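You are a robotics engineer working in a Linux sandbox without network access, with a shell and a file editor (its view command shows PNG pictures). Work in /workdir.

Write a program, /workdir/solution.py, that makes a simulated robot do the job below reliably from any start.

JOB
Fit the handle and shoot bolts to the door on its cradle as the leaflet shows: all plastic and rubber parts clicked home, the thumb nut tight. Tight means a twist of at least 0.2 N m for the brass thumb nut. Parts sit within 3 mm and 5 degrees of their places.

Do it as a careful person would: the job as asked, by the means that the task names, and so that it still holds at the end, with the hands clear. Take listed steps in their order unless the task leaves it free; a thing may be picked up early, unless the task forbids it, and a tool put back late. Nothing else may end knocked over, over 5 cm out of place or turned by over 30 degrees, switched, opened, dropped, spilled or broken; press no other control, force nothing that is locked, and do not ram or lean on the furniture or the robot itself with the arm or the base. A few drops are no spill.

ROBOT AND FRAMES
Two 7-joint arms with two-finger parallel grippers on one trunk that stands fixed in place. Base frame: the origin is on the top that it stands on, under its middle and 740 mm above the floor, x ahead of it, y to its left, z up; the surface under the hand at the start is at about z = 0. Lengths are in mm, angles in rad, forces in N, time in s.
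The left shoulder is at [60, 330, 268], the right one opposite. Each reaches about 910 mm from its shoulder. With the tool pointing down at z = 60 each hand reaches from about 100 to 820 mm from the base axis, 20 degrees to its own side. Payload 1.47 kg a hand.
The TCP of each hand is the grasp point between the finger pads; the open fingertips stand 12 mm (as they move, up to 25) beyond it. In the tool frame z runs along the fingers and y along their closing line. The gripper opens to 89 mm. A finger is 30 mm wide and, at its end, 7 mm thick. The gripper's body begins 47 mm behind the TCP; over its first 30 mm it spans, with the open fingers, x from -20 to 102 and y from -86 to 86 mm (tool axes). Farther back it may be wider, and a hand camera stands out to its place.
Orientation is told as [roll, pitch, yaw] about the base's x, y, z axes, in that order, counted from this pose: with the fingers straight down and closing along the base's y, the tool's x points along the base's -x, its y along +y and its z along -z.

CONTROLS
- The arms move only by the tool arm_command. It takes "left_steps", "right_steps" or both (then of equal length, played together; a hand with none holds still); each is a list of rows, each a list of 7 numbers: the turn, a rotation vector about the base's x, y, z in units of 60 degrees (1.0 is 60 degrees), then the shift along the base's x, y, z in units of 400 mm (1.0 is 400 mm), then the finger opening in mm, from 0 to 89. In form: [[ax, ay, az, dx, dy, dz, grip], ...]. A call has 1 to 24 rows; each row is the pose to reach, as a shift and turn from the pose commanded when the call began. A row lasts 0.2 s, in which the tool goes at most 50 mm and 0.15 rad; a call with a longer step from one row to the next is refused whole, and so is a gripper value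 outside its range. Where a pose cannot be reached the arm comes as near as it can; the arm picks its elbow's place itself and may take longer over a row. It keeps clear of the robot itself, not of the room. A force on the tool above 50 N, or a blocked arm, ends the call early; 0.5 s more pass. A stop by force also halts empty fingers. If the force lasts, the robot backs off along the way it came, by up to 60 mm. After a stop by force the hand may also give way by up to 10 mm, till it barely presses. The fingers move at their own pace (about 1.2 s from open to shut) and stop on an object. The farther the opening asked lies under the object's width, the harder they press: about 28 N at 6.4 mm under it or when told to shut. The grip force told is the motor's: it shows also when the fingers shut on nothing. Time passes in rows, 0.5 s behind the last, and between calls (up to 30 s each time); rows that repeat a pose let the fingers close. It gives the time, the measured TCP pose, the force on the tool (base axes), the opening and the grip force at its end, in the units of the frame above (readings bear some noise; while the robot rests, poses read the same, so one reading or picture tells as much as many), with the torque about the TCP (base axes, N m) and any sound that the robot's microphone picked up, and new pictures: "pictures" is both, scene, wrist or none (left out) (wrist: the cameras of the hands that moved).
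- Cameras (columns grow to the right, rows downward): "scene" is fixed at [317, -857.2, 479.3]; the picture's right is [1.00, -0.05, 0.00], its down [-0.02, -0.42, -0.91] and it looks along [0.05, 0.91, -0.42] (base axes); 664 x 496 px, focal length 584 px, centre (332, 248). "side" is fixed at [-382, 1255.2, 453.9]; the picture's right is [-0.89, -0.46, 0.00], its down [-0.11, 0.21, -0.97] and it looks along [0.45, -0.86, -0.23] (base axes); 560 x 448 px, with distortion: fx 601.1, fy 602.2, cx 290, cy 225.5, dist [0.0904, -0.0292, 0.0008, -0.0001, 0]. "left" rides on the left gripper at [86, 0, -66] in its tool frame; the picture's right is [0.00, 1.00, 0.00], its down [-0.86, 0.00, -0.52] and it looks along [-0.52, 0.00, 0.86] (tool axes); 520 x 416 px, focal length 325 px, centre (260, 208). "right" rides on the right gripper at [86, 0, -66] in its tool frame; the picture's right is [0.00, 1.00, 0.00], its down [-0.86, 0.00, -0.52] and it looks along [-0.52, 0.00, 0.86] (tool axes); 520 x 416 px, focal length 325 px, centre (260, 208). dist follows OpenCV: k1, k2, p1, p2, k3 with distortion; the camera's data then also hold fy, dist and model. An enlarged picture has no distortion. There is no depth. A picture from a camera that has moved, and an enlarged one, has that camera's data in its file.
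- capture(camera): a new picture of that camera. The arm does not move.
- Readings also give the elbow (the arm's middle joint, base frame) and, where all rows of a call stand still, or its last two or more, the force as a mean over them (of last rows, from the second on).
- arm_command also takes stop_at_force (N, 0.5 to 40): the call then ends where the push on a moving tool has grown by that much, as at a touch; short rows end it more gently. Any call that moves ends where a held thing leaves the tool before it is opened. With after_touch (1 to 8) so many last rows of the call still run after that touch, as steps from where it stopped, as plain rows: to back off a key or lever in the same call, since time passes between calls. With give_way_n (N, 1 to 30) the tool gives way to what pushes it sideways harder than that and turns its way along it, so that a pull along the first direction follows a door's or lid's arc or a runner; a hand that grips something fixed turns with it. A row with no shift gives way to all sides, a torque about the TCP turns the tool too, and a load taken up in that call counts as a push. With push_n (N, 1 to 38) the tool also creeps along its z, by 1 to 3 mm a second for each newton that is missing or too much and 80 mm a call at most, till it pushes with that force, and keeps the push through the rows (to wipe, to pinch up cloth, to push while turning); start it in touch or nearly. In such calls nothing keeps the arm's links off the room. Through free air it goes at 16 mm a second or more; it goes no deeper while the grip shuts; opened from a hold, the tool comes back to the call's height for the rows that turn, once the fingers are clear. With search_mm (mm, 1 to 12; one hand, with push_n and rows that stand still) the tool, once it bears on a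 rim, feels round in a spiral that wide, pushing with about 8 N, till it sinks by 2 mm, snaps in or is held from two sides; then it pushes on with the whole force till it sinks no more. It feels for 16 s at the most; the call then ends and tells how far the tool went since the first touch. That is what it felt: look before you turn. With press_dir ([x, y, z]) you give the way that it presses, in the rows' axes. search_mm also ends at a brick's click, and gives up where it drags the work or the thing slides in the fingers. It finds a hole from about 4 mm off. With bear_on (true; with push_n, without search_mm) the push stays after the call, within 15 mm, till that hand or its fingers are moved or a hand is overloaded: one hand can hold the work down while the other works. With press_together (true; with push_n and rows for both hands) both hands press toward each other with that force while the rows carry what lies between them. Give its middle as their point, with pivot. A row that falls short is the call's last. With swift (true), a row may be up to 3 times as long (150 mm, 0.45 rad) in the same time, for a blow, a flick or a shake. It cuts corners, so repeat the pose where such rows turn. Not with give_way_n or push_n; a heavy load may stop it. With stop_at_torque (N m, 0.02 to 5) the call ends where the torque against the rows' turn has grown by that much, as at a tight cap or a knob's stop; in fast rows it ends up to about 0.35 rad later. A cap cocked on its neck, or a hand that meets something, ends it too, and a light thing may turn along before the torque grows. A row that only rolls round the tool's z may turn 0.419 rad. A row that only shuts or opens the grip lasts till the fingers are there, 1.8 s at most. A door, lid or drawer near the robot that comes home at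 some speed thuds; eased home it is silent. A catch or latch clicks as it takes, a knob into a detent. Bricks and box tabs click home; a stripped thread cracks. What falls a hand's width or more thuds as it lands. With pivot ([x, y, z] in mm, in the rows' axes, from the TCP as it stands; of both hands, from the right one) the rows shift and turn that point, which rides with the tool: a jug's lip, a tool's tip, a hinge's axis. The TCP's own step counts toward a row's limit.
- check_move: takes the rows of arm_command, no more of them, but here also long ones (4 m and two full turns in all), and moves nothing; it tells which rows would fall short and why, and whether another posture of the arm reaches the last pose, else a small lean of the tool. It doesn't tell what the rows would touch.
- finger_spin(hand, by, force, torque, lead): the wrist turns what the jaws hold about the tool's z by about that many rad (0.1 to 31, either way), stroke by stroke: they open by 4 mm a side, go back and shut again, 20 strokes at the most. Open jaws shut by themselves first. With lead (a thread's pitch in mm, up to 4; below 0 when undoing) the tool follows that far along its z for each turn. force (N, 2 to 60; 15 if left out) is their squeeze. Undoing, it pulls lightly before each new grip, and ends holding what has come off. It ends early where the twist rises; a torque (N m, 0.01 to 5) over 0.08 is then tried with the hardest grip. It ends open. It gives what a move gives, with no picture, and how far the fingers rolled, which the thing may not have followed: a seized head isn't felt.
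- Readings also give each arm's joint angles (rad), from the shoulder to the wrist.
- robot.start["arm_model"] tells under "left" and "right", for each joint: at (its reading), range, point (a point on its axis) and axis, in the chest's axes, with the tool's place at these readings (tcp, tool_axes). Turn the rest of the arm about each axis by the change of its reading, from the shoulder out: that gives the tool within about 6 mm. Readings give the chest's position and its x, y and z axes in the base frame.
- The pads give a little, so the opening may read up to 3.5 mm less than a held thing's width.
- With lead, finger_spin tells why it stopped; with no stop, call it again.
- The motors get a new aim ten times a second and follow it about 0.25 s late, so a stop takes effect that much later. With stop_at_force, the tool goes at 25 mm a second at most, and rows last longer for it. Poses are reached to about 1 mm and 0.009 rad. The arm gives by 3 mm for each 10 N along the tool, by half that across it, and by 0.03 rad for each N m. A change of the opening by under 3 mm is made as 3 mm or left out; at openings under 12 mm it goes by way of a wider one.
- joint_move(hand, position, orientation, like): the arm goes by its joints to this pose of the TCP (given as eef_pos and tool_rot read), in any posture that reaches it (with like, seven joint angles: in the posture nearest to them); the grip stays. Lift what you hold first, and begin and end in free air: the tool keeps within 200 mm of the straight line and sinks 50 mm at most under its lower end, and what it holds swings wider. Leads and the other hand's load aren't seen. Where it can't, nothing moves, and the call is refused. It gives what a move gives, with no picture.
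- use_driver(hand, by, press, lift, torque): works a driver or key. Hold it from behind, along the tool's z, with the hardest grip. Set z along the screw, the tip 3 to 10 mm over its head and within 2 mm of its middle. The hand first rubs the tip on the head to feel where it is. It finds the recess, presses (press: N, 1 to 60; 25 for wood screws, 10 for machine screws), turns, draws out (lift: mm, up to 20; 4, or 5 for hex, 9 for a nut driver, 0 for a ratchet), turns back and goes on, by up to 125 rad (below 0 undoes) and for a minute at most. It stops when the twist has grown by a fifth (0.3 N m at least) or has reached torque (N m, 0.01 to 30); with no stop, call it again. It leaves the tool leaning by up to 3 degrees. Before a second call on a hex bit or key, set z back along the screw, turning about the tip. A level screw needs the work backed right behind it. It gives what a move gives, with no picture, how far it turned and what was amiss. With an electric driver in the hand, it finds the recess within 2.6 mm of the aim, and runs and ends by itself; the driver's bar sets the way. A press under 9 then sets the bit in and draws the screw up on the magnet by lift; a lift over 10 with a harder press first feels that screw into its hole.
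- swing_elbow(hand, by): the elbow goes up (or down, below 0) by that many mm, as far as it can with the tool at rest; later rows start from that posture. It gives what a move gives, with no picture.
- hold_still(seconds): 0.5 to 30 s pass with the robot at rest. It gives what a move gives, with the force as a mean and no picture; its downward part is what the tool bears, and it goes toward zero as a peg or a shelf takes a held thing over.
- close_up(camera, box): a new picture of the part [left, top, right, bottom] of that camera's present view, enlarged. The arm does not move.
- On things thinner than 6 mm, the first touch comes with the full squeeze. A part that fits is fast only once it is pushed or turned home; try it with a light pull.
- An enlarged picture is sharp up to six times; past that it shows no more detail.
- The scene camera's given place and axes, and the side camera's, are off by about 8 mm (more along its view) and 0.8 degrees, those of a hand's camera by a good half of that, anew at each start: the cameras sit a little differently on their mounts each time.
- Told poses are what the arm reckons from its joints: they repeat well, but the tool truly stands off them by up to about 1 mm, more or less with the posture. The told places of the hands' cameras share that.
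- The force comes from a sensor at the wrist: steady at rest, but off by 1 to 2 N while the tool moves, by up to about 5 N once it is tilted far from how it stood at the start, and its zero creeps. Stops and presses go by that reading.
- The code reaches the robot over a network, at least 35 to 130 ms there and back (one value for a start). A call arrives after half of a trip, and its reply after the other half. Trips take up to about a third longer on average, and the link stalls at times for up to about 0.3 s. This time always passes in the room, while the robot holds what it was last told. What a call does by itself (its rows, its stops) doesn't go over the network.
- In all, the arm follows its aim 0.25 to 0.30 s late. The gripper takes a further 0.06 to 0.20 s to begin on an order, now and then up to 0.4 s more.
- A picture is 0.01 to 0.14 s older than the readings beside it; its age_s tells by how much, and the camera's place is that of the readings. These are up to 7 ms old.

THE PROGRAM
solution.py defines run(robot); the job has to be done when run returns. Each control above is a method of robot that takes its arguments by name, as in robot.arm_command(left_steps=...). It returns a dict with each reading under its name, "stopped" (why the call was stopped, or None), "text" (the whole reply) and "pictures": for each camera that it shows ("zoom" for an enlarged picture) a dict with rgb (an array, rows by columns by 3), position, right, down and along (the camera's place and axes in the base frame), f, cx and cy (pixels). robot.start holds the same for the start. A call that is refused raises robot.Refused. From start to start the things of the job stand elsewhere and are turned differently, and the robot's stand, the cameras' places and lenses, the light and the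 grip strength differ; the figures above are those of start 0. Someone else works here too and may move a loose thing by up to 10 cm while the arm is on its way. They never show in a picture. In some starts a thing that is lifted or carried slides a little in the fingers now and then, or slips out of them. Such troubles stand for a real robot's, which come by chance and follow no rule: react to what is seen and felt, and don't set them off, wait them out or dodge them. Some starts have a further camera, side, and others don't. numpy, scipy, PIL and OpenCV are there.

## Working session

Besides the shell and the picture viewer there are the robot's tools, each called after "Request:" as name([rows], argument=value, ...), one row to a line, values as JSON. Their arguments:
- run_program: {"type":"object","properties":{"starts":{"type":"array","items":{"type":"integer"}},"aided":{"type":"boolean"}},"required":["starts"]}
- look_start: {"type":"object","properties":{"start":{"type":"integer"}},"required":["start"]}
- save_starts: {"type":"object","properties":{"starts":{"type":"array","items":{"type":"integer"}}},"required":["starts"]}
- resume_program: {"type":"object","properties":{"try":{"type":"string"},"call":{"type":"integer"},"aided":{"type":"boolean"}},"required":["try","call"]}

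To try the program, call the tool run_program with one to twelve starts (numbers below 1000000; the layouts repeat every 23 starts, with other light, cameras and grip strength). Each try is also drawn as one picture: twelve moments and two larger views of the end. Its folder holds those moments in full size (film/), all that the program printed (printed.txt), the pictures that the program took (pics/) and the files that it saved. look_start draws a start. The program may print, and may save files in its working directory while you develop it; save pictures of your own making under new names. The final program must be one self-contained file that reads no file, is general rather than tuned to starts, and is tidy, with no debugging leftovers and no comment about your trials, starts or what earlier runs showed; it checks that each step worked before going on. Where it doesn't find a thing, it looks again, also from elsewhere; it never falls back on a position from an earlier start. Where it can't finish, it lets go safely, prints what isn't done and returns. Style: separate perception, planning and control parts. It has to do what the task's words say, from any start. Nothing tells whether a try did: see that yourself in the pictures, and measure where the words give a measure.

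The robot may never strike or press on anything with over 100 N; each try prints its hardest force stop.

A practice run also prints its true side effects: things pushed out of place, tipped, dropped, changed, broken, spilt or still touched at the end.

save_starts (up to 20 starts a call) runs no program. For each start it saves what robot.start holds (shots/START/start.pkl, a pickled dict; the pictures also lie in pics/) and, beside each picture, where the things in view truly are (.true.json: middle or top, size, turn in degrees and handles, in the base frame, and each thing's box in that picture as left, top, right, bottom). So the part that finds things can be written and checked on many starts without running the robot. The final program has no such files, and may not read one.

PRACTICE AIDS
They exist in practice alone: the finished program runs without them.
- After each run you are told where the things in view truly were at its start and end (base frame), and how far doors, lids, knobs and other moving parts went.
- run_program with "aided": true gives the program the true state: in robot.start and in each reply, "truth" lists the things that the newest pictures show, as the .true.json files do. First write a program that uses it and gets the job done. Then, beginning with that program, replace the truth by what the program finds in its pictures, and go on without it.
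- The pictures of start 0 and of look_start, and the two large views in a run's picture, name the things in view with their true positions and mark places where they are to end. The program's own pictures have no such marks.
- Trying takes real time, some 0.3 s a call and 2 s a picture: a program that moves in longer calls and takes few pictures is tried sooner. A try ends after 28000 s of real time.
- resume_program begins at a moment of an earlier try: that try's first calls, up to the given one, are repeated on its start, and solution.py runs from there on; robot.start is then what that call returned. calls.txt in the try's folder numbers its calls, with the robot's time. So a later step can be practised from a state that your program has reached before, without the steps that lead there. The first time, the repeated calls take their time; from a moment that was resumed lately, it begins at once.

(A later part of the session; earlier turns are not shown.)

```bash
cd /workdir && cat src/70_job.py
```

```text
# ======================================================================================
# The job
# ======================================================================================

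class Stuck(Exception):
    """A step cannot be finished."""


class Worker:
    """Looks around the bench and moves parts on it."""

    def __init__(self, robot):
        self.rig, self.bench = Rig(robot), Bench()
        self.hands = self.rig.hands
        self.failed = []  # hands and tool poses that led to trouble
        self.load = None  # the hand, the part, its pose in the tool frame and its width

    def planner(self, *without):
        return Planner(self.bench, self.hands, without, self.failed)

    def others(self, part, *more):
        return self.bench.solids([part, *more]).near(part.middle, part.kind.radius + 150)

    # ---------------------------------------------------------------- getting about

    def go(self, hand, target, alone=True):
        """Takes a hand to a pose in free air, with the other one out of its way."""
        if alone:
            self.park(self.hands[1 - hand.side])
        if self.load and self.load[0] is hand:
            _, part, held, _ = self.load
            way = self.planner(part).way(hand, target, apply(held, part.shape.points[::4]))
        else:
            way = self.planner().way(hand, target)
        if way is None:
            raise Trouble(f"there is no free way for the {hand.name} hand")
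        hand.follow(*way)

    def park(self, hand):
        if not hand.parked:
            self.go(hand, self.planner().parking(hand), alone=False)
            hand.parked = True

    def face(self, point, reach, pitch, part=None, hands=None, **wishes):
        """Brings a camera to where it sees a point from so far off, and gives its hand."""
        for _ in range(3):
            choice = self.planner(part).viewpoint(hands or self.hands, np.array(point, float), reach, pitch, **wishes)
            if choice is None:
                break
            try:
                self.go(*choice)
                return choice[0]
            except Trouble:
                self.failed.append(choice)
        raise Trouble(f"no camera can be brought to see {np.round(point)}")

    # ---------------------------------------------------------------- looking

    def sweep(self, points, height, heading=0.0):
        """Views straight down on some points, as far as they can be reached."""
        views = []
        for point in points:
            try:
                hand = self.face(point, height, 0.55, heading=heading)
                views.append(hand.overview())
            except Trouble as trouble:
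                print(trouble)
        return views

    def calibrate(self, hand, door):
        """Finds how the hand's camera sits, from views of the door from several sides. Gives the door's pose."""
        for _ in range(3):
            middle, sightings, views = door[:3, 3] * (1, 1, 0), [], []
            towards = (hand.kinematics.shoulder - middle) * (1, 1, 0)
            point = middle + unit(towards) * np.clip(np.linalg.norm(towards) - 550, 0, 110)
            while len(sightings) < 4 and len(views) < 6:
                views.append(self.face(point, 330, 0.25, hands=[hand], unlike=views).look(point, 600))
                found = find_door(views[-1], middle, 130, 130)
                if found.score > 0.38 and found.seen > 150:
                    sightings.append((views[-1], found.pose))
            if len(sightings) >= 3:
                hand.correction, door, spread = mount_correction(sightings)
                if spread < 2.5:
                    return door
        raise Stuck(f"the {hand.name} camera could not be calibrated")

    def explore(self):
        """Finds the door, calibrates the cameras on it, and maps the bench around it."""
        bench = self.bench
        for hand in self.hands:
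            self.park(hand)
        views = []
        for y, heading in ((-150, 0), (200, 0), (-500, 0), (0, PI), (-350, PI), (450, 0), (-750, 0)):
            views += self.sweep([(350, y, 0)], 520, heading)
            found = find_door(views[-1], (440, y, 0), 200, 400) if views else Fit(None, 0, 0)
            if found.score > 0.38 and found.seen > 200:
                break
        else:
            raise Stuck("the door was not found")
        door = found.pose
        for hand in self.hands[::-1]:
            hand.jaws(0)
            door = self.calibrate(hand, door)
            own = [y for y in door[1, 3] + np.array([50, -210, -470, 310]) if (y > 40) == (hand.side == 0)]
            views += self.sweep([(330, y, 0) for y in own if abs(y - views[0].eye[1]) > 60], 520)
        for view in views:
            view.pose = view.told @ min(self.hands, key=lambda hand: hand.name != view.camera).correction
        bench.door = bench.add(DOOR, door)
        for attempt in range(3):
            found = find_flat(CRADLE, views, (280, door[1, 3], 0), 110, 150, (-0.05, 0, 0.05), bench.door.solids)
            if found.score > 0.3:
                break
            views += self.sweep([(250, door[1, 3] + 200 * attempt - 100, 0)], 420, PI)
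        else:
            raise Stuck("the cradle was not found")
        bench.cradle = bench.add(CRADLE, found.pose)
        bench.find_fixtures(views)
        bench.scan(views, KINDS)

    def searches(self, kind):
        """Looks for a kind of part in ever more thorough ways, pausing after each."""
        x, y, _ = self.bench.cradle.pose[:3, 3]
        for height, heading, xs, ys, thorough in (
                (520, PI, [350], (40, -220, -480, 300), False),
                (280, 0, [x], (-110, 110), True),
                (360, PI / 2, [170, 480], (-450, -230, -10, 210, 400), True),
                (360, -PI / 2, [120, 340, 560], (-520, -310, -100, 110, 320), True)):
            for point in itertools.product(xs, np.add(ys, y), [0]):
                self.bench.scan(self.sweep([point], height, heading), [kind], thorough)
                yield

    def inspect(self, part):
        """Looks at a part from close by and notes its pose; tells whether it is there."""
        kind, middle, others = part.kind, part.middle, self.others(part)
        reach, width, radius = 190 + kind.radius, 2 * kind.radius + 60, min(kind.radius, 25)
        hand = self.face(middle, reach, 0.25, part, radius=radius)
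        views = [hand.look(middle, width)]
        found = pose_from_one(kind, part.pose, views[0], others)
        if part.failures or found.score * outline_share(kind, found.pose, views[0], others) < 0.5:
            hints = [found.pose, part.pose] if found.score > 0.45 else [part.pose, found.pose]
            hand = self.face(middle, reach, 0.1, part, radius=radius, unlike=views)
            views.append(hand.look(middle, width))
            found = pose_from_two(kind, hints, views, others)
            share = np.mean([outline_share(kind, found.pose, view, others) for view in views])
            if found.score * max(share, 0.55) < 0.3:
                self.bench.dismiss(part)
                self.bench.scan([hand.overview()], [kind])
                return False
        part.pose, part.views, part.score = found.pose, views, 1.0
        self.bench.drop_doubles(part)
        return True

    def find(self, kind, near):
        """A loose part of a kind, seen from close by. One that is near a point comes first."""
        searches = self.searches(kind)
        for _ in range(60):
            parts = self.bench.loose([kind])
            if parts:
                part = min(parts, key=lambda p: (np.linalg.norm(p.middle - near) > 30, p.failures // 2, not p.views))
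                if part.views or self.inspect(part):
                    return part
            elif next(searches, "none left") == "none left":
                break
        raise Stuck(f"no {kind.name} was found")

    # ---------------------------------------------------------------- handling

    def check_load(self):
        hand, part, held, width = self.load
        part.pose = hand.pose @ held
        if not max(width - 6, 1.5) < hand.gap < width + 2.5:
            raise Trouble(f"the fingers don't hold the {part.kind.name} as they should")

    def pick(self, part, grip):
        """Takes a part and lifts it a little. Tells False if a light pull shows that it is fast."""
        hand, kind = grip.hand, part.kind
        above = shifted(grip.tool, 55 * Z)
        self.go(hand, above)
        hand.jaws(grip.opening)
        view, part.views = hand.look(part.middle, 2 * kind.radius + 40), []
        found = fit(kind.shape, grip.part, [view], RESTING, (4, 2, 1, 0.5), self.others(part))
        if found.score < 0.35 or kind.misfit(found.pose, grip.part) > 4:
            raise Trouble(f"the {kind.name} is not where it was seen")
        held = inverse(grip.tool) @ grip.part
        tool = found.pose @ inverse(held)
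        closing = tool[:3, 1]
        if abs(closing[2]) > 0.15:
            hand.move(shifted(tool, 15 * unit(Z - closing[2] * closing)), stride=5, stop_at_force=5)
        hand.move(tool, stride=5, stop_at_force=5)
        if distance(hand.pose, tool) > 2.5:
            raise Trouble(f"the fingers met something on their way to the {kind.name}")
        hand.jaws(0)
        offset = apply(inverse(hand.pose), tool[:3, 3]) * (1, 0, 1)
        self.load = hand, part, shifted(held, offset), grip.width
        self.check_load()
        if self.bench.door.solids.clearance(part.middle[None])[0] < 40 and part.middle[2] > CRADLE_TOP:
            if hand.move(shifted(tool, 8 * Z), stride=2, stop_at_force=3):
                hand.move(tool, stride=2)
                self.let_go(grip.opening)
                return False
        hand.rise(30)
        self.check_load()
        return True

    def let_go(self, opening):
        hand, part, held, _ = self.load
        part.pose, self.load = hand.pose @ held, None
        hand.jaws(opening)
        hand.rise(55)

    def hover(self, grip, berths):
        """Carries the load over its berth and looks how it sits in the fingers.

        Where it has slid, another way to place it is planned. Gives the grip and the view.
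        """
        hand, part, held, width = self.load
        planner = self.planner(part)
        for _ in range(4):
            below = planner.coarse.room_at([grip.part], part.shape.points[::4])[0, 0]
            self.go(hand, shifted(grip.tool, (max(-below, 0) + 24) * Z))
            self.check_load()
            view = hand.look((part.middle + apply(grip.part, part.kind.middle)) / 2, 2 * part.kind.radius + 70)
            found = pose_in_hand(part.kind, part.pose, hand.pose, view)
            slid = part.kind.misfit(found.pose, part.pose) > 2.5
            held = inverse(hand.pose) @ found.pose
            self.load = hand, part, held, width
            self.check_load()
            if not slid:
                return grip, view
            grip = (planner.placement(hand, part.kind, held, width, [grip.berth, *berths])
                    or planner.placement(hand, part.kind, held, width, planner.spots(part.kind, part.middle)))
            if grip is None:
                break
        raise Trouble(f"the {part.kind.name} has slid in the fingers")

    def lower(self, hand, target, grip):
        """Lowers the load till it is home or nearly, feeling for the hole if it lands beside it."""
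        bottom = target[2, 3] - min(grip.berth.release + 1, grip.room - 0.3)
        hand.move(shifted(target, (hand.pose[2, 3] - target[2, 3]) * Z), rest=1)
        for attempt in range(4):
            start = hand.pose if attempt else target
            hand.move(shifted(start, (bottom - start[2, 3]) * Z), stride=4.5, stop_at_force=3)
            if hand.pose[2, 3] < target[2, 3] + 1.6 or grip.berth.anchor is None:
                return True
            if attempt == 3 or distance(hand.pose, shifted(target, (hand.pose[2, 3] - target[2, 3]) * Z)) > 6:
                break
            hand.bear_down(3, push_n=8, search_mm=3)
            self.check_load()
        return False

    def place(self, grip, berths=()):
        """Puts the load down at a berth, lets go and looks whether it is there."""
        hand, part = self.load[:2]
        for _ in range(2):
            grip, view = self.hover(grip, berths)
            berth, seat = grip.berth, grip.part
            if berth.anchor:
                seat = seat_as_seen(seat, berth.anchor, [view], self.others(part, berth.anchor) + part.solids)
            held = self.load[2]
            if not part.kind.folds:
                seat = pose(align((grip.tool @ held)[:3, 2], seat[:3, 2]) @ (grip.tool @ held)[:3, :3], seat[:3, 3])
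            if self.lower(hand, seat @ inverse(held), grip):
                break
            hand.rise(25)
        else:
            raise Trouble(f"the {part.kind.name} did not go into its place")
        self.let_go(grip.opening)
        lying = shifted(seat, -berth.release * Z)
        view = hand.look(apply(lying, part.kind.middle), 2 * part.kind.radius + 50)
        heights = {0.0, round(max(part.pose[2, 3] - lying[2, 3], 0), 1)}
        found = best_fit(part.shape, [shifted(lying, z * Z) for z in heights], [view], (0.02, 0.02, 0.1, 2, 2, 0.5),
                         (2.5, 1.2, 0.6), self.others(part))
        part.pose, part.failures = lying, 0
        if found.score > 0.42 and part.kind.misfit(found.pose, lying) < berth.release + 2.5:
            part.pose, part.views = found.pose, [view]

    def carry(self, part, goals):
        """Takes a part one stage towards one of the goals. Tells False if it proves to be fast where it is."""
        planner = self.planner(part)
        stops = planner.stands(part.kind)
        cost, first, second = planner.route(part, goals, stops)
        if cost > 17:
            stops += planner.spots(part.kind, part.middle)
            cost, first, second = planner.route(part, goals, stops)
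        if first is None:
            part.failures += 1
            part.views = []
            self.make_room(part, goals)
            return True
        grip = first
        try:
            if not self.pick(part, first):
                return False
            grip = second
            self.place(second, planner.stands(part.kind))
        except Trouble:
            self.failed.append((grip.hand, grip.tool))
            part.failures += 1
            self.recover(grip.hand)
            raise
        return True

    def recover(self, hand):
        """Frees a hand after trouble, setting down what it holds."""
        if self.load:
            _, part, held, width = self.load
            part.pose = hand.pose @ held
            if hand.gap < 1.5:
                self.load = None
                part.pose = shifted(part.pose, (self.others(part).level_under(part.middle) + 8 - part.middle[2]) * Z)
            else:
                planner, grip = self.planner(part), None
                if part.middle[2] > planner.solids.level_under(part.middle) + part.kind.radius:
                    grip = planner.placement(hand, part.kind, held, width, planner.spots(part.kind, part.middle))
                try:
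                    if grip:
                        self.go(hand, shifted(grip.tool, 40 * Z))
                except Trouble as trouble:
                    print(trouble)
                drop = part.middle[2] if grip is None else 45
                hand.move(shifted(hand.pose, -drop * Z), stride=5, stop_at_force=3)
                self.let_go(min(hand.gap + 12, 89))
                return
        hand.rise(40)

    def make_room(self, part, goals):
        """Moves aside the loose part that is nearest to one that can't be taken, or to its goal."""
        places = np.array([part.middle, apply(goals[0].pose, part.kind.middle)])
        spans = {other: np.linalg.norm(places - other.middle, axis=1).min() - other.kind.radius
                 for other in self.bench.loose() if other is not part and other.failures < 3}
        other = min(spans, key=spans.get, default=None)
        if other is None or spans[other] > 90:
            raise Trouble(f"no way was found to take the {part.kind.name}")
        if other.views or self.inspect(other):
            other.failures += 1
            planner = self.planner(other)
            _, first, second = planner.route(other, planner.spots(other.kind, other.middle))
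            if first is not None:
                self.carry(other, [second.berth])


class Fitter(Worker):
    """Does the leaflet's steps."""

    CARE = 40.0

    def attempts(self, count, what):
        for _ in range(count):
            yield
        raise Stuck(f"{what} failed again and again")

    def seat(self, x, y, z, release, anchor, yaw=0.0):
        """A berth given in the frame of the door."""
        return Berth(self.bench.door.pose @ at(x, y, z, yaw), release, self.CARE, anchor)

    def is_seated(self, part, berth):
        """Whether a part was seen at its seat, or no higher above it than where it is let go."""
        if np.linalg.norm(part.middle - apply(berth.pose, part.kind.middle)) > 15:
            return False
        seat = seat_as_seen(berth.pose, berth.anchor, part.views, self.others(part, berth.anchor) + part.solids)
        height = np.clip(part.middle[2] - apply(seat, part.kind.middle)[2], 0, berth.release + 0.5)
        return part.kind.misfit(part.pose, shifted(seat, height * Z)) < 2.5

    def fit_part(self, kind, berth, fasten=None):
        """Brings a part to its seat and makes it fast there."""
        tries, fast = 0, False
        for _ in self.attempts(16, f"fitting a {kind.name}"):
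            try:
                part = self.find(kind, apply(berth.pose, kind.middle))
                if not self.is_seated(part, berth) or (tries >= 2 and not fast):
                    self.rig.clicked, tries = False, 0
                    fast = not self.carry(part, [berth])
                    if not fast:
                        continue
                tries += 1
                if fasten is None or fasten(part, berth) or fast:
                    break
                part.views = []
            except Trouble as trouble:
                print(trouble)
        part.loose = False
        part.pose = kind.twin(berth.pose, part.pose) if kind is not CRANK else part.pose

    def bring_tips(self, part, point, gap, opening, leans):
        """Brings the fingertips over a point of a seated part. Gives the hand and the pose that touches it."""
        choice = self.planner(part).touch(point, gap, opening - gap, leans)
        if choice is None:
            raise Trouble(f"the fingers can't get at the {part.kind.name}")
        hand, tool = choice
        try:
            self.go(hand, shifted(tool, 50 * Z))
        except Trouble:
            self.failed.append(choice)
            raise
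        hand.jaws(opening)
        return choice

    def press(self, part, berth):
        """Presses a part home with the fingertips; tells whether it clicked."""
        top = part.shape.solids.corners[:, 2].max()
        point = np.r_[part.pose[:2, 3], berth.pose[2, 3] + top]
        gap = 15.0 if part.kind is BUSH else 0.0
        hand, tool = self.bring_tips(part, point, gap, gap, np.radians((0, 8, -8, 16, -16)))
        hand.move(shifted(tool, (berth.release + 3) * Z), stride=5, stop_at_force=5)
        if distance(hand.pose, tool) < berth.release + 6:
            hand.bear_down(8, push_n=37, give_way_n=2)
        hand.rise(50)
        if not self.rig.clicked:
            self.failed.append((hand, tool))
        return self.rig.clicked

    def tighten(self, nut, berth):
        """Runs the nut down the stud; tells whether it then resists a twist of over 0.2 N m."""
        lowest = berth.pose[2, 3] + 4
        hand, tool = self.bring_tips(nut, np.r_[nut.pose[:2, 3], max(nut.pose[2, 3] + 4, lowest)], 24.8, 38.0, [0.0])
        hand.reach(tool, stride=5, stop_at_force=5)
        twist = 0.0
        for _ in range(7):
            reply = self.rig.call("finger_spin", hand=hand.name, by=31, force=20, torque=0.27, lead=1)
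            hand.opening = hand.gap
            hand.move(shifted(hand.pose, max(lowest + fingertip(24.8) - hand.pose[2, 3], 0) * Z))
            if reply["stopped"] and "twist" in reply["stopped"]:
                twist = self.try_twist(hand)
                if twist > 0.215:
                    break
        hand.rise(60)
        view = hand.look(apply(berth.pose, NUT.middle), 70)
        seat = seat_as_seen(berth.pose, self.bench.fitted(CRANK)[0], [view], self.others(nut, *self.bench.fitted(CRANK)))
        found = fit(NUT.shape, seat, [view], (0.01, 0.01, 0.01, 0.3, 0.3, 4), (4, 2, 1, 0.5), self.others(nut))
        nut.pose = found.pose
        print(f"the thumb nut resists {twist:.2f} N m, {found.pose[2, 3] - seat[2, 3]:.1f} mm above its seat")
        return twist > 0.215 and found.pose[2, 3] - seat[2, 3] < 2.5

    def try_twist(self, hand):
        """Turns the nut on with the hardest grip, and gives the largest twist that it resisted."""
        opening, twists = hand.opening, []
        hand.jaws(0)
        rest = hand.twist
        for _ in range(4):
            self.rig.play({hand: [hand.pose @ at(yaw=0.012 * k) for k in (1, 2, 2)]})
            twists.append(abs(hand.twist - rest))
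            if twists[-1] > 0.25:
                break
        hand.jaws(opening)
        return max(twists)

    # ---------------------------------------------------------------- the door

    def clear_cradle(self):
        """Moves aside the loose parts that lie on the cradle or in the door, or close to where the door is held."""
        bench = self.bench
        bench.scan(self.sweep([bench.cradle.pose[:3, 3]], 400), SMALL_KINDS)
        for _ in self.attempts(20, "clearing the cradle"):
            parts = [part for part in bench.loose() for thing in (bench.cradle, bench.door)
                     if np.all(np.abs(apply(inverse(thing.pose), part.middle)[:2]) < (76, 196))]
            if not parts:
                return
            try:
                if parts[0].views or self.inspect(parts[0]):
                    self.carry(parts[0], self.planner(parts[0]).spots(parts[0].kind, parts[0].middle))
            except Trouble as trouble:
                print(trouble)

    def see_door(self):
        """The door's pose, from above its last known place."""
        bench, door = self.bench, self.bench.door
        others = bench.solids([door])
        for heading in (0, PI, PI / 2):
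            views = self.sweep([door.pose[:3, 3]], 420, heading)
            poses = [door.pose, bench.cradle.pose @ at(z=CRADLE_TOP)]
            poses += [find_door(view, door.pose[:3, 3], 130, 130).pose for view in views]
            found = best_fit(DOOR, poses, views, (0.05, 0.05, 0.05, 6, 6, 3), (6, 3, 1.5, 0.8), others)
            if found.score > 0.36 and found.seen > 200:
                return found.pose
        raise Stuck("the door is lost from sight")

    def move_both(self, grips, door, **options):
        return self.rig.move({hand: door @ grip for hand, grip in grips.items()}, **options)

    def set_jaws(self, opening):
        for hand in self.hands:
            hand.opening = opening
        self.rig.play({hand: [hand.pose] for hand in self.hands})

    def holds_door(self):
        return all(0.7 < hand.gap < 5 for hand in self.hands)

    def carry_door(self, seat):
        """Lifts the door with both hands and lowers it over the spindle."""
        door = self.bench.door
        grips = self.planner(door).door_grips(door.pose, seat)
        if grips is None:
            raise Trouble("no way was found to hold the door")
        order = sorted(self.hands, key=lambda hand: hand.parked)
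        for hand in order:
            self.go(hand, shifted(door.pose @ grips[hand], 60 * Z), alone=False)
        self.set_jaws(18)
        targets = {}
        for hand in self.hands:
            found = fit(DOOR, door.pose, [hand.look(apply(hand.pose, (0, 0, 70)), 300)],
                        (0.003, 0.003, 0.01, 3, 3, 0.5), (4, 2, 1, 0.5), self.bench.solids([door]))
            if found.score < 0.3 or distance(found.pose @ grips[hand], door.pose @ grips[hand]) > 5:
                raise Trouble("the door is not where it was seen")
            targets[hand] = shifted(door.pose @ grips[hand], (found.pose @ grips[hand] - door.pose @ grips[hand])[:3, 3])
        try:
            if self.rig.move(targets, stride=5, stop_at_force=6):
                raise Trouble("the fingers met something on their way to the door")
            self.set_jaws(0)
            grips = {hand: inverse(door.pose) @ hand.pose for hand in self.hands}
            for waypoint in (shifted(door.pose, 12 * Z), shifted(door.pose, (112 - door.pose[2, 3]) * Z),
                             shifted(seat, 60 * Z)):
                if not self.holds_door() or self.move_both(grips, waypoint, stride=25):
                    raise Trouble("the door is not held as it should be")
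                door.pose = waypoint
            views = [hand.look(apply(hand.pose, (0, 0, 30)), 300) for hand in self.hands]
            found = fit(DOOR, door.pose, views, (0.02, 0.02, 0.02, 3, 3, 3), (6, 3, 1.5, 0.8))
            if found.score > 0.35 and np.abs(apply(found.pose, DOOR.points) - apply(door.pose, DOOR.points)).max() > 2.5:
                grips = {hand: inverse(found.pose) @ hand.pose for hand in self.hands}
                self.move_both(grips, door.pose, stride=10)
            for _ in range(2):
                self.move_both(grips, shifted(seat, -1.0 * Z), stride=4.5, stop_at_force=8)
            door.pose = seat
        except Trouble:
            if any(hand.gap < 5 for hand in self.hands):
                self.rig.move({hand: shifted(hand.pose, (30 - hand.pose[2, 3]) * Z) for hand in self.hands},
                              stride=5, stop_at_force=6)
            raise
        finally:
            self.set_jaws(18)
            self.rig.move({hand: shifted(hand.pose, 70 * Z) for hand in self.hands}, stride=30)

    def lay_door(self):
        door, seat = self.bench.door, self.bench.cradle.pose @ at(z=CRADLE_TOP)
        self.clear_cradle()
        for _ in self.attempts(6, "laying the door on the cradle"):
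            door.pose = self.see_door()
            if np.abs(apply(door.pose, DOOR.points) - apply(seat, DOOR.points)).max() < 3.5:
                door.pose = seat
                return
            try:
                self.carry_door(seat)
            except Trouble as trouble:
                print(trouble)

    # ---------------------------------------------------------------- the steps

    def steps(self):
        """The leaflet's steps in their order, each with what does it."""
        bench = self.bench

        def last(kind):
            return bench.fitted(kind)[-1]

        def pin(side):
            x, y, _ = apply(inverse(bench.door.pose) @ CRANK.twin(last(CRANK).pose, bench.door.pose), (20 * side, 0, 0))
            return x, y

        def handle():
            seat = bench.cradle.pose @ at(SPINDLE_X, 0, CRADLE_FLOOR, -PI / 2)
            bench_clear = [part for part in bench.loose() if np.linalg.norm(part.middle - apply(seat, (34, 0, 0))) < 90]
            if bench_clear:
                self.clear_cradle()
            self.fit_part(HANDLE, Berth(seat, 0.5, self.CARE, bench.cradle))

        def bolt(side):
            x, y = pin(side)
            yaw = np.arctan2(-180 * side - y, SPINDLE_X + 20 * side - x)
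            self.fit_part(BOLT, self.seat(x, y, BOSS_TOP, 2.5, last(CRANK), yaw))

        def simple(kind, place, z, release, anchor, fasten=None):
            self.fit_part(kind, self.seat(*place, z, release, anchor), fasten)

        hub = (SPINDLE_X, 0)
        yield "look at the bench", self.explore
        yield "put the handle into its nest", handle
        yield "lay the door on the cradle", self.lay_door
        yield "click the bush home", lambda: simple(BUSH, hub, 6, 2.5, last(HANDLE), self.press)
        yield "put the crank on the spindle", lambda: simple(CRANK, hub, 14, 0.5, last(HANDLE))
        for side in (-1, 1):
            yield "put a shoot bolt on its pin", lambda side=side: bolt(side)
        for side in (-1, 1):
            yield "click a clip home", lambda side=side: simple(CLIP, pin(side), 22, 2.5, last(CRANK), self.press)
        for boss in GUIDE_BOSSES:
            yield "click a bolt guide home", lambda boss=boss: simple(GUIDE, boss, BOSS_TOP, 2.5, bench.door, self.press)
        yield "put the washer on", lambda: simple(WASHER, hub, 30, 1, last(CRANK))
        yield "tighten the thumb nut", lambda: simple(NUT, hub, 33, 6.5, last(WASHER), self.tighten)
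        for boss in BUFFER_BOSSES:
            yield "click a buffer home", lambda boss=boss: simple(BUFFER, boss, 12, 2.5, bench.door, self.press)

    def work(self):
        """Does the steps; gives those that are not done."""
        steps = list(self.steps())
        try:
            while steps:
                steps[0][1]()
                print("done:", steps.pop(0)[0])
        except (Stuck, Trouble) as trouble:
            print(trouble)
        for hand in self.hands:
            try:
                if self.load and self.load[0] is hand:
                    self.recover(hand)
                self.park(hand)
            except Trouble as trouble:
                print(trouble)
        return [name for name, _ in steps]


def run(robot):
    undone = Fitter(robot).work()
    print("NOT DONE: " + "; ".join(undone) if undone else "All steps are done.")
```

```bash
cd /workdir && cat src/30_fit.py src/35_bench.py
```

```text
# ======================================================================================
# Perception
# ======================================================================================

class View:
    """A picture with its camera's pose, and the bodies of the hand that stand in its way."""

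    def __init__(self, picture, camera, correction=None, blockers=None):
        self.camera = camera
        axes = np.c_[picture["right"], picture["down"], picture["along"]]
        self.told = pose(Rotation.from_matrix(axes).as_matrix(), picture["position"])
        self.pose = self.told if correction is None else self.told @ correction
        self.f, self.centre = picture["f"], np.array([picture["cx"], picture["cy"]]) - 0.5
        self.rgb = picture["rgb"]
        self.size = np.array(self.rgb.shape[1::-1])
        self.blockers = blockers or Solids()
        self._blurred, self._fields = {}, {}

    @property
    def eye(self):
        return self.pose[:3, 3]

    def project(self, points):
        local = (points - self.eye) @ self.pose[:3, :3]
        return self.centre + self.f * local[..., :2] / np.maximum(local[..., 2:], 1e-3)

    def rays(self, pixels):
        flat = (np.atleast_2d(pixels) - self.centre) / self.f
        return unit(np.c_[flat, np.ones(len(flat))] @ self.pose[:3, :3].T)

    def on_level(self, pixels, z):
        rays = self.rays(pixels)
        return self.eye + rays * (z - self.eye[2]) / np.minimum(rays[:, 2:], -0.05)

    def covers(self, points, border=3):
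        pixels = self.project(points)
        return ((pixels > border) & (pixels < self.size - 1 - border)).all(axis=-1)

    def pixel_size(self, point):
        return max(float((point - self.eye) @ self.pose[:3, 2]), 1.0) / self.f

    def colours(self, points, blur=0.8):
        """The colours at these points in space, from a picture smoothed over so many pixels."""
        level = int(np.clip(round(2 * np.log2(blur / 0.8)), 0, 7))
        if level not in self._blurred:
            self._blurred[level] = cv2.GaussianBlur(self.rgb.astype(np.float32), (0, 0), 0.8 * 2 ** (level / 2))
        pixels = self.project(points).astype(np.float32).reshape(len(points), -1, 2)
        values = cv2.remap(self._blurred[level], pixels, None, cv2.INTER_LINEAR, borderMode=cv2.BORDER_REPLICATE)
        return values.reshape(*points.shape[:-1], 3)

    def shrunk(self, scale):
        """The picture at a smaller scale, and where the hand leaves it free."""
        size = np.maximum(np.round(self.size * scale).astype(int), 8)
        small = cv2.resize(self.rgb.astype(np.float32), size, interpolation=cv2.INTER_AREA)
        free = np.ones(small.shape[:2], np.uint8)
        for _, corners in self.blockers.bodies:
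            outline = np.clip((self.project(corners) + 0.5) * size / self.size - 0.5, -1e4, 1e4)
            cv2.fillConvexPoly(free, cv2.convexHull(np.round(outline).astype(np.int32)), 0)
        return small, cv2.erode(free, np.ones((5, 5)))

    def edge_field(self, scale):
        """For each pixel of the shrunk picture, the edge there as a vector at twice its angle."""
        scale = min(1.12 ** round(np.log(scale) / np.log(1.12)), 1.0)
        if scale not in self._fields:
            small, free = self.shrunk(scale)
            small = cv2.GaussianBlur(small, (0, 0), 0.7)
            slope = cv2.Sobel(small, -1, 1, 0) + 1j * cv2.Sobel(small, -1, 0, 1)
            field = np.square(slope).sum(axis=2) / np.square(8 * (small.mean(axis=2) + 50))
            field *= free / (np.abs(field) + 0.04 ** 2)
            self._fields[scale] = np.dstack([field.real, field.imag]).astype(np.float32)
        return self._fields[scale]


Fit = namedtuple("Fit", "pose score seen")
Fit.__doc__ = "A pose, the share of the edges in sight that the pictures confirm, and their count."


def edges_in_sight(shape, T, view, others=None):
    """Edge points of a shape at pose T that a view should show, with their tangents."""
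    eye = apply(inverse(T), view.eye)
    points, tangents = shape.edges(eye)
    shown = ~shape.solids.hide(points, eye, -0.12)
    points, tangents = apply(T, points[shown]), tangents[shown] @ T[:3, :3].T
    shown = view.covers(points) & (np.abs((tangents * unit(points - view.eye)).sum(axis=1)) < 0.96)
    points, tangents = points[shown], tangents[shown]
    shown = ~view.blockers.hide(points, view.eye, 0.4)
    if others is not None:
        shown &= ~others.hide(points, view.eye, -0.2)
    return points[shown], tangents[shown]


def find_edges(view, points, tangents, reach):
    """Looks across each edge point, within a reach, for the likeliest step in colour.

    Returns the directions looked in, the offsets found and how clear each step is (0 to 1).
    """
    pixel = view.pixel_size(points.mean(axis=0))
    pitch = max(reach / 8, 0.6 * pixel)
    half = max(int(round(reach / pitch)), 2) + 2
    offsets = np.arange(-half, half + 1) * pitch
    across = unit(np.cross(tangents, points - view.eye))
    along = np.array([-1.0, 0.0, 1.0]) * max(1.3 * pixel, 0.3)
    grid = (points[:, None, None] + offsets[None, :, None, None] * across[:, None, None]
            + along[None, None, :, None] * tangents[:, None, None])
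    blur = max(0.8, 0.8 * pitch / pixel)
    colours = view.colours(grid, blur)
    profile = colours.mean(axis=2)
    slope = np.linalg.norm(profile[:, 2:] - profile[:, :-2], axis=2) / (2 * pitch / pixel)
    drift = np.linalg.norm(colours[:, 1:-1, 2] - colours[:, 1:-1, 0], axis=2) / (2 * along[2] / pixel)
    slope = np.maximum(slope - drift, 0) * np.hypot(blur, 1.0) / (profile[:, 1:-1].mean(axis=2) + 50)
    peak = (slope[:, 1:-1] >= slope[:, :-2]) & (slope[:, 1:-1] > slope[:, 2:])
    clarity = slope[:, 1:-1] ** 2 / (slope[:, 1:-1] ** 2 + 0.045 ** 2)
    merit = peak * clarity * slope[:, 1:-1] ** 0.3 * np.exp(-(offsets[2:-2] / offsets[-3]) ** 2)
    rows, best = np.arange(len(points)), merit.argmax(axis=1)
    before, top, after = (slope[rows, best + k] for k in range(3))
    between = np.clip(0.5 * (before - after) / np.minimum(before - 2 * top + after, -1e-9), -0.5, 0.5)
    return across, offsets[2:-2][best] + between * pitch, (peak * clarity)[rows, best]


def fit(shape, T, views, slack, reaches=(3.0, 1.5, 0.8, 0.4), others=None, axes=None):
    """Moves a shape from pose T till its edges lie on those in the pictures.

    slack tells how far the pose may be off T: three turns, then three shifts, about and
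    along the given axes (those of the base frame if left out).
    """
    basis = np.kron(np.eye(2), np.eye(3) if axes is None else axes)
    prior = basis @ np.diag(1 / np.square(slack)) @ basis.T
    start, score, seen = T, 0.0, 0
    for reach in np.repeat(reaches, 2):
        found = []
        for view in views:
            points, tangents = edges_in_sight(shape, T, view, others)
            if len(points):
                floor = max(0.12, 0.6 * view.pixel_size(T[:3, 3]))
                found.append((points, *find_edges(view, points, tangents, reach), np.full(len(points), floor)))
        if sum(len(f[0]) for f in found) < 8:
            return Fit(T, 0.0, 0)
        points, across, offsets, clarity, floor = (np.concatenate(column) for column in zip(*found))
        jacobian = np.c_[np.cross(points - T[:3, 3], across), across]
        drift, step = difference(T, start), np.zeros(6)
        for share in (1.0, 0.6, 0.4, 0.3):
            scale = np.maximum(share * reach, floor)
            weights = clarity / (1 + ((offsets - jacobian @ step) / scale) ** 2) ** 2 / (2 * scale) ** 2
            weights *= min(1.0, 60 / len(points))  # the errors along an edge don't average out
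            step = np.linalg.solve(jacobian.T @ (weights[:, None] * jacobian) + prior,
                                   jacobian.T @ (weights * offsets) - prior @ drift)
        T = moved(T, step)
        misses = (offsets - jacobian @ step) / np.maximum(2 * floor, 0.35)
        score, seen = float(np.mean(clarity * np.exp(-misses ** 2))), len(points)
    return Fit(T, score, seen)


def grid(centre, half_x, half_y, cell):
    """Level points around a centre."""
    xs, ys = (np.arange(-round(half / cell), round(half / cell) + 1) * cell for half in (half_x, half_y))
    return np.stack(np.meshgrid(xs, ys, [0.0]), axis=-1).reshape(-1, 3) + centre


def search(shape, guesses, view, shifts, cell, count):
    """Tries a shape at each guessed pose with each shift; gives the poses that match a view best."""
    field = view.edge_field(view.pixel_size(guesses[0][:3, 3] + shifts.mean(axis=0)) / cell)
    scale = np.array(field.shape[1::-1]) / view.size
    lens = np.c_[np.r_[np.diag(view.f * scale), [(0, 0)]], np.r_[(view.centre + 0.5) * scale - 0.5, 1]]
    lens = lens @ view.pose[:3, :3].T
    batches = np.array_split((shifts @ lens.T).astype(np.float32), len(shifts) // 600 + 1)
    matches = []
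    for T in guesses:
        eye = apply(inverse(T), view.eye)
        points, tangents = shape.edges(eye)
        chosen = np.linspace(0, len(points) - 1, min(len(points), 200)).astype(int)
        chosen = chosen[~shape.solids.hide(points[chosen], eye, -0.12)]
        points, tangents = apply(T, points[chosen]), tangents[chosen] @ T[:3, :3].T
        along = (view.project(points + tangents) - view.project(points)) @ (1, 1j)
        weights = -along ** 2 / (np.abs(along) + 1e-6) / np.abs(along).sum()
        weights = np.c_[weights.real, weights.imag].ravel().astype(np.float32)
        seen, scores = (lens @ (points - view.eye).T).astype(np.float32), []
        for batch in batches:
            u, v, w = (seen[k] + batch[:, k:k + 1] for k in range(3))
            scores.append(cv2.remap(field, u / w, v / w, cv2.INTER_NEAREST).reshape(len(batch), -1) @ weights)
        scores = np.concatenate(scores)
        for _ in range(min(count, 3)):
            best = scores.argmax()
            matches.append((scores[best], shifted(T, shifts[best])))
            good = np.flatnonzero(scores > 0.3 * scores[best])
            scores[good[np.abs(shifts[good] - shifts[best]).max(axis=1) < 8 * cell]] = -1
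    corners, distinct = shape.solids.corners[::5], []
    for score, T in sorted(matches, key=lambda match: -match[0]):
        if score < 0 or len(distinct) == count:
            break
        if all(np.abs(apply(T, corners) - apply(other, corners)).max() > 5 * cell for other in distinct):
            distinct.append(T)
    return distinct


def mount_correction(sightings):
    """How a camera truly sits on its hand, from (view, pose) sightings of a thing flat on the bench.

    Gives the thing's pose as well, and by how many mm the sightings disagree.
    """
    def misfits(p):
        correction, thing = pose(turn(p[:3]), p[3:6]), at(p[6], p[7], 0, p[8])
        errors = [difference(view.told @ correction @ inverse(view.pose) @ T, thing) for view, T in sightings]
        return np.r_[np.ravel(np.array(errors) / (0.004, 0.004, 0.002, 0.5, 0.5, 0.7)), p[:3] / 0.01, p[3:6] / 8]

    T = sightings[0][1]
    solution = least_squares(misfits, np.r_[np.zeros(6), T[:2, 3], yaw_of(T)], loss="soft_l1", x_scale="jac")
    p, spread = solution.x, np.abs(solution.fun[:-6].reshape(-1, 6)[:, 3:]).max() * 0.6
    return pose(turn(p[:3]), p[3:6]), at(*p[6:8], 0, p[8]), spread


FLAT = (0.001, 0.001, 0.05, 6, 6, 0.5)
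RESTING = (0.015, 0.015, 0.2, 3, 3, 0.2)
FREE = (0.3, 0.3, 0.3, 4, 4, 4)


def tones(colours):
    """Redness, yellowness and lightness, on scales that don't depend on the exposure."""
    red, green, blue = np.moveaxis(np.log(colours + 5.0), -1, 0)
    return np.stack([red - green, green - blue, np.log(colours.mean(axis=-1) + 5)], axis=-1)


def outline_share(kind, T, view, others=None):
    """The share of a part's outline along which a view shows its colour inside and another outside."""
    points, tangents = edges_in_sight(kind.shape, T, view, others)
    step = unit(np.cross(tangents, points - view.eye)) * max(1.0, 2.3 * view.pixel_size(T[:3, 3]))
    body = kind.shape.solids.placed(T)
    ahead, behind = (body.hide(2 * (points + k * step) - view.eye, view.eye) for k in (1, -1))
    rim = ahead != behind
    if rim.sum() < 6:
        return 0.0
    inward = np.where(ahead[rim, None], step[rim], -step[rim])
    inside, outside = (tones(view.colours(points[rim] + k * inward)) for k in (1, -1))
    distinct = np.linalg.norm(inside - outside, axis=1) > 0.13
    inside[:, 2] -= outside[:, 2]
    return float(np.mean(distinct & np.all((inside > kind.colour.low) & (inside < kind.colour.high), axis=1)))


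def blobs(kind, view, count):
    """Pixels where something of a part's size and colour stands out from its ground, the clearest first."""
    cell = kind.radius / 6
    small, free = view.shrunk(min(view.pixel_size(view.on_level(view.size / 2, 10)[0]) / cell, 1.0))
    ground = cv2.medianBlur(np.clip(small, 0, 255).astype(np.uint8), 25)
    tone = tones(cv2.GaussianBlur(small, (0, 0), 1.6))
    tone[..., 2] -= tones(ground)[..., 2]
    fits = np.all((tone > np.subtract(kind.colour.low, 0.08)) & (tone < np.add(kind.colour.high, 0.08)), axis=2)
    tone[..., :2] -= tones(ground)[..., :2]
    response = np.maximum(tone @ kind.colour.contrast, 0).astype(np.float32) * fits
    response = (cv2.GaussianBlur(response, (0, 0), 2.0) - cv2.GaussianBlur(response, (0, 0), 6.0)) * free
    rows, columns = np.nonzero((response > 0.07) & (response == cv2.dilate(response, np.ones((9, 9)))))
    order = np.argsort(-response[rows, columns])[:count]
    return (np.c_[columns, rows][order] + 0.5) * view.size / small.shape[1::-1] - 0.5


def best_fit(shape, poses, views, slack, reaches, others=None):
    fits = [fit(shape, T, views, slack, reaches, others) for T in poses]
    return max(fits, key=lambda f: f.score * f.seen / (f.seen + 25), default=Fit(np.eye(4), 0.0, 0))


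def find_flat(shape, views, centre, half_x, half_y, yaws, others=None, cell=3.0):
    """Looks in a region of the bench for a thing that stands flat."""
    poses = []
    for view in views:
        shifts = grid((0, 0, 0), half_x, half_y, cell)
        shifts = shifts[view.covers(shifts + centre, -100)]
        if len(shifts):
            poses += search(shape, [at(*centre, yaw) for yaw in yaws], view, shifts, cell, 2)
    return best_fit(shape, poses, views, FLAT, (2 * cell, cell, 1.5, 0.8), others)


def find_door(view, centre, half_x, half_y):
    """Looks for the door around a point, allowing for a camera that sits off its told place."""
    guesses = [at(*centre, yaw) for yaw in np.arange(-4, 5) * 0.05]
    poses = search(DOOR, guesses, view, grid((0, 0, 0), half_x, half_y, 4.0), 4.0, 2)
    return best_fit(DOOR, poses, [view], (0.03, 0.03, 0.05, 8, 8, 15), (8, 5, 3, 1.5, 0.8))


def guesses_at(kind, rests, view, pixel, ground):
    """Poses of a part whose middle shows at a pixel, for each way to lie on the ground."""
    step = min(0.26, 5 / kind.radius)
    placed = [(T, view.on_level(pixel, ground + apply(T, kind.middle)[2])[0]) for T in rests]
    return [shifted(spun, (x, y, ground)) for T, (x, y, _) in placed for spun in kind.spun(T, step)]


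def merit(kind, T, views, others):
    """How well the views that show a place bear out a part there, by its edges and by its colour."""
    marks, others = [(0.0, 1e-3)], others.near(apply(T, kind.middle), kind.radius + 100)
    for view in views:
        if view.covers(apply(T, kind.middle)):
            poses = search(kind.shape, [T], view, grid((0, 0, 0), 7, 7, 1.0), 1.0, 1)
            found = best_fit(kind.shape, poses, [view], RESTING, (1.5,), others)
            marks.append((found.score * outline_share(kind, found.pose, view, others), found.seen))
    marks, weights = np.transpose(marks)
    return float(np.average(marks, weights=weights))


def pose_from_one(kind, hint, view, others):
    """The pose of a part that lies in a usual way near a hinted pose, from a close view."""
    cell, poses = max(kind.radius / 40, 0.7), [hint]
    pixel, shifts = view.project(apply(hint, kind.middle)), grid((0, 0, 0), 18 * cell, 18 * cell, cell)
    levels, counts = np.unique(others.level_under(apply(hint, kind.shape.points) + 8 * Z).round(), return_counts=True)
    for ground in levels[np.argsort(-counts)[:3]]:
        poses += search(kind.shape, guesses_at(kind, kind.rests, view, pixel, ground), view, shifts, cell, 3)
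    return best_fit(kind.shape, poses, [view], RESTING, (3, 1.5, 0.8, 0.4), others)


def pose_from_two(kind, hints, views, others):
    """The pose of a part that lies in any way near the first of some hinted poses, from two close views."""
    point, cell = apply(hints[0], kind.middle), max(kind.radius / 30, 0.7)
    tilts = np.radians((0, 6, 12, 20) if kind is BOLT else np.arange(0, 181, 22.5))
    rests = [kind.lying(tilt, azimuth) for tilt in tilts for azimuth in (
        np.arange(0, 2 * PI / kind.folds, 0.45 / max(np.sin(tilt), 0.05)) if kind.folds else [PI / 2])]
    guesses = [shifted(T, point - apply(T, kind.middle))
               for rest in rests for T in kind.spun(rest, min(0.26, 7 / kind.radius))]
    poses = list(hints)
    for first, second in (views, views[::-1]):
        ray = unit(point - first.eye)
        along = (np.arange(-25, 26)[:, None, None] * cell * ray + grid((0, 0, 0), cell, cell, cell)).reshape(-1, 3)
        for T in search(kind.shape, guesses, first, grid((0, 0, 0), 12 * cell, 12 * cell, cell), cell, 6):
            poses += search(kind.shape, [T], second, along, cell, 1)
    return best_fit(kind.shape, poses, views, FREE, (4 * cell, 2.5 * cell, 1.5 * cell, 0.5), others)


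def pose_in_hand(kind, T, tool, view):
    """The pose of a held part that was gripped at T, but may have slid between the fingers."""
    axes, reaches = tool[:3, :3], (2, 1, 0.5)
    firm = fit(kind.shape, T, [view], (0.015, 0.03, 0.015, 1, 0.6, 0.4), reaches, axes=axes)
    if firm.score > 0.6 and kind.misfit(firm.pose, T) < 1.5:
        return firm
    pads = at(*apply(tool, (0, 0, 18)))
    guesses = [pads @ pose(turn(a * axes[:, 1])) @ inverse(pads) @ T for a in np.arange(-8, 9) * 0.08]
    shifts = grid((0, 0, 0), 14, 14, 0.7)[:, [0, 2, 1]] @ axes.T
    fits = [fit(kind.shape, guess, [view], (0.02, 0.1, 0.02, 3, 0.6, 3), reaches, axes=axes)
            for guess in [firm.pose] + search(kind.shape, guesses, view, shifts, 0.7, 4)]
    slid = max(fits, key=lambda f: f.score * np.sqrt(f.seen))
    return slid if slid.score * np.sqrt(slid.seen) > 1.12 * firm.score * np.sqrt(firm.seen) else firm


def seat_as_seen(seat, anchor, views, others):
    """A seat, shifted to where the views show the thing that it belongs to."""
    found = fit(anchor.shape, anchor.pose, views, (0.002, 0.002, 0.01 if anchor.kind is None else 0.03, 1.5, 1.5, 0.3),
                (3, 1.5, 0.8, 0.4), others)
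    shift = (found.pose @ inverse(anchor.pose) @ seat - seat)[:3, 3] * (1, 1, 0)
    return shifted(seat, shift) if found.score > 0.25 and found.seen > 20 and np.linalg.norm(shift) < 5 else seat


class Thing:
    """A shape at a pose. A part has a kind, and is loose till it is fitted."""

    def __init__(self, shape, T, kind=None, score=1.0):
        self.shape, self.pose, self.kind, self.score = shape, T, kind, score
        self.loose = kind is not None
        self.views = []  # close views that show the part where it is now
        self.failures = 0

    @property
    def middle(self):
        return apply(self.pose, self.kind.middle if self.kind else (0, 0, 0))

    @property
    def solids(self):
        return self.shape.solids.placed(self.pose)


class Bench:
    """What is known of the things on the bench."""

    def __init__(self):
        self.things, self.dismissed = [], []
        self.door = self.cradle = self.board = None
        self.foreign = robot_room() + unexplored_room()

    def add(self, *arguments):
        self.things.append(Thing(*arguments))
        return self.things[-1]

    def fitted(self, kind):
        return [t for t in self.things if t.kind is kind and not t.loose]

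    def sightings(self, kind):
        """The loose parts of a kind that may be there, the surest first."""
        return sorted((t for t in self.things if t.kind is kind and t.loose), key=lambda t: -t.score)

    def loose(self, kinds=KINDS):
        """The surest sightings, as many of each kind as are still to be fitted."""
        return [t for kind in kinds for t in self.sightings(kind)[:kind.count - len(self.fitted(kind))]]

    def solids(self, without=(), loose=True):
        things = [t for t in self.things if not t.loose] + (self.loose() if loose else [])
        return Solids(body for t in things if t not in without for body in t.solids.bodies) + self.foreign

    def in_work_place(self, points):
        """Which points lie on this job's stretch of the bench, clear of the things that aren't part of it."""
        offsets = points[:, 1] - self.cradle.pose[1, 3]
        clear = self.foreign.clearance(points * (1, 1, 0) + 10 * Z) > 4
        return clear & (offsets > -610) & (offsets < 520) & (points[:, 0] > -40)

    def dismiss(self, part):
        self.things.remove(part)
        self.dismissed.append(part)

    def _rivals(self, kind, middle):
        """The sightings that can't be true if a part of this kind has its middle there."""
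        return [t for t in self.things if t.kind and (t.kind is kind or max(kind.radius, t.kind.radius) < 35)
                and np.linalg.norm(t.middle - middle) < 0.6 * min(kind.radius + t.kind.radius, 50)]

    def drop_doubles(self, part):
        doubles = [t for t in self._rivals(part.kind, part.middle) if t.loose and t is not part and t.score < 0.5]
        doubles += [t for t in self.sightings(part.kind) if t is not part and np.linalg.norm(t.middle - part.middle) < 8]
        self.things = [t for t in self.things if t not in doubles]

    def _on_mark(self, point):
        """Whether a label or a hole lies there that can pass for a part."""
        marks = [apply(self.cradle.pose, (59, y, 0)) for y in range(-24, 25, 12)]
        marks += [apply(self.door.pose, (SPINDLE_X, 0, 0))]
        marks += [apply(self.board.pose, (30, 54, 0))] if self.board else []
        return any(np.linalg.norm((mark - point)[:2]) < 13 for mark in marks)

    def note(self, kind, T, views, others):
        """Takes a sighting of a part, unless something surer is known to be there."""
        middle = apply(T, kind.middle)
        usual = abs(T[2, 2] - kind.rests[0][2, 2]) < 0.2
        doubts = sum(t.kind is kind and np.linalg.norm(t.middle - middle) < 15 for t in self.dismissed)
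        score = merit(kind, T, views, others) * (1.0 if usual else 0.75) * 0.5 ** (doubts + self._on_mark(middle))
        rivals = self._rivals(kind, middle)
        if score > 0.17 and all(t.loose and t.score < score for t in rivals):
            self.things = [t for t in self.things if t not in rivals]
            self.add(kind.shape, T, kind, score)

    def find_fixtures(self, views):
        """Finds the things that stand still around the cradle."""
        x, y, _ = self.cradle.pose[:3, 3]
        self.foreign = robot_room()
        square, others = (-0.05, 0, 0.05), self.solids()
        for centre, half_y in (((570, y - 40, 0), 200), ((540, y + 800, 0), 250)):
            found = find_flat(LEAFLET, views, centre, 90, half_y, np.arange(-3, 4) * 0.04, cell=4.0)
            if found.score > 0.3:
                self.foreign += LEAFLET.solids.placed(found.pose)
            else:
                self.foreign += LEAFLET.solids.placed(at(530, centre[1]))
        found = find_flat(OTHER_KIT, views, (x + 30, y + 600, 0), 120, 170, square)
        if found.score > 0.35:
            self.foreign += other_kit_room().placed(found.pose)
        found = find_flat(BOARD, views, (x + 20, y - 320, 0), 100, 120, square, others)
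        if found.score > 0.3:
            self.board = self.add(BOARD, found.pose)
        found = find_flat(RACK, views, (330, y + 310, 0), 230, 120, np.arange(-12, 13) * 0.05, others)
        if found.score > 0.3:
            self.add(RACK, found.pose)

    def _blob_poses(self, kind, view, fixed):
        """Poses of a small part that may explain the spots of its colour in a view."""
        raised, tried = fixed.placed(at(z=6)), 0
        for pixel in blobs(kind, view, 60):
            point = raised.first_hit(view.on_level(pixel, 6), view.eye)
            known = [t for t in self.things if t.kind and t.score > 0.55
                     and np.linalg.norm(view.project(t.middle) - pixel) * view.pixel_size(t.middle) < 11]
            if known or not self.in_work_place(point)[0] or tried >= kind.count + 7:
                continue
            tried, cell = tried + 1, max(view.pixel_size(point[0]), 0.9)
            near = fixed.near(point[0], 110)
            guesses = guesses_at(kind, kind.rests, view, pixel, near.level_under(point[0]))
            poses = search(kind.shape, guesses, view, grid((0, 0, 0), kind.radius / 2, kind.radius / 2, cell), cell, 3)
            yield best_fit(kind.shape, poses, [view], RESTING, (2.5, 1.2), near)

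    def _edge_poses(self, kind, view, fixed, levels, rests):
        """Poses of a part that match the edges anywhere in a view."""
        cell = float(np.clip(kind.radius / 10, 1.2, 3.0))
        corners = view.on_level(view.size * np.array([(0.5, 0.5), (0, 0), (1, 1)]), 0)
        half = min(np.linalg.norm(corners[1:] - corners[0], axis=1).max(), 450)
        coarse = grid(corners[0], half, half, 5 * cell)
        coarse = coarse[self.in_work_place(coarse)]
        ground = fixed.level_under(coarse + 90 * Z)
        for level in levels:
            shifts = coarse[(np.abs(ground - level) < 13) & view.covers(coarse + level * Z, 5)] - corners[0]
            shifts = (shifts[:, None] + grid((0, 0, 0), 2 * cell, 2 * cell, cell)).reshape(-1, 3)
            guesses = [shifted(T, corners[0] + level * Z)
                       for rest in rests for T in kind.spun(rest, 2 * cell / kind.radius)]
            for T in search(kind.shape, guesses, view, shifts, cell, 2 * kind.count + 2) if len(shifts) else ():
                yield fit(kind.shape, T, [view], (0.02, 0.02, 0.1, 6, 6, 0.5), (2 * cell, cell, 1.2), fixed)

    def scan(self, views, kinds, thorough=False):
        """Notes the loose parts of these kinds that the views show."""
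        fixed = self.solids(loose=False)
        for rack in [t for t in self.things if t.shape is RACK and BOLT in kinds]:
            for y in (-23, 23):
                poses = [rack.pose @ at(0, y, 17.1, yaw) @ at(-BOLT.middle[0]) for yaw in (0, PI)]
                self.note(BOLT, best_fit(BOLT.shape, poses, views, FLAT, (5, 3, 1.5, 0.8)).pose, views, fixed)
        for kind, view in itertools.product(kinds, views):
            wanting = len([t for t in self.loose([kind]) if t.score > 0.4]) + len(self.fitted(kind)) < kind.count
            fits = [self._blob_poses(kind, view, fixed)] if kind in SMALL_KINDS else []
            if wanting and thorough:
                levels = (0, 17, CRADLE_TOP + 20) if kind is BOLT else (0, BOARD_TOP, CRADLE_TOP + 2)
                fits.append(self._edge_poses(kind, view, fixed, levels, kind.rests))
            elif wanting and not fits:
                fits.append(self._edge_poses(kind, view, fixed, (17 if kind is BOLT else 0,), kind.rests[:1]))
            for found in itertools.chain(*fits):
                if found.score > 0.3 and found.seen > 25:
                    self.note(kind, found.pose, views, fixed)
```

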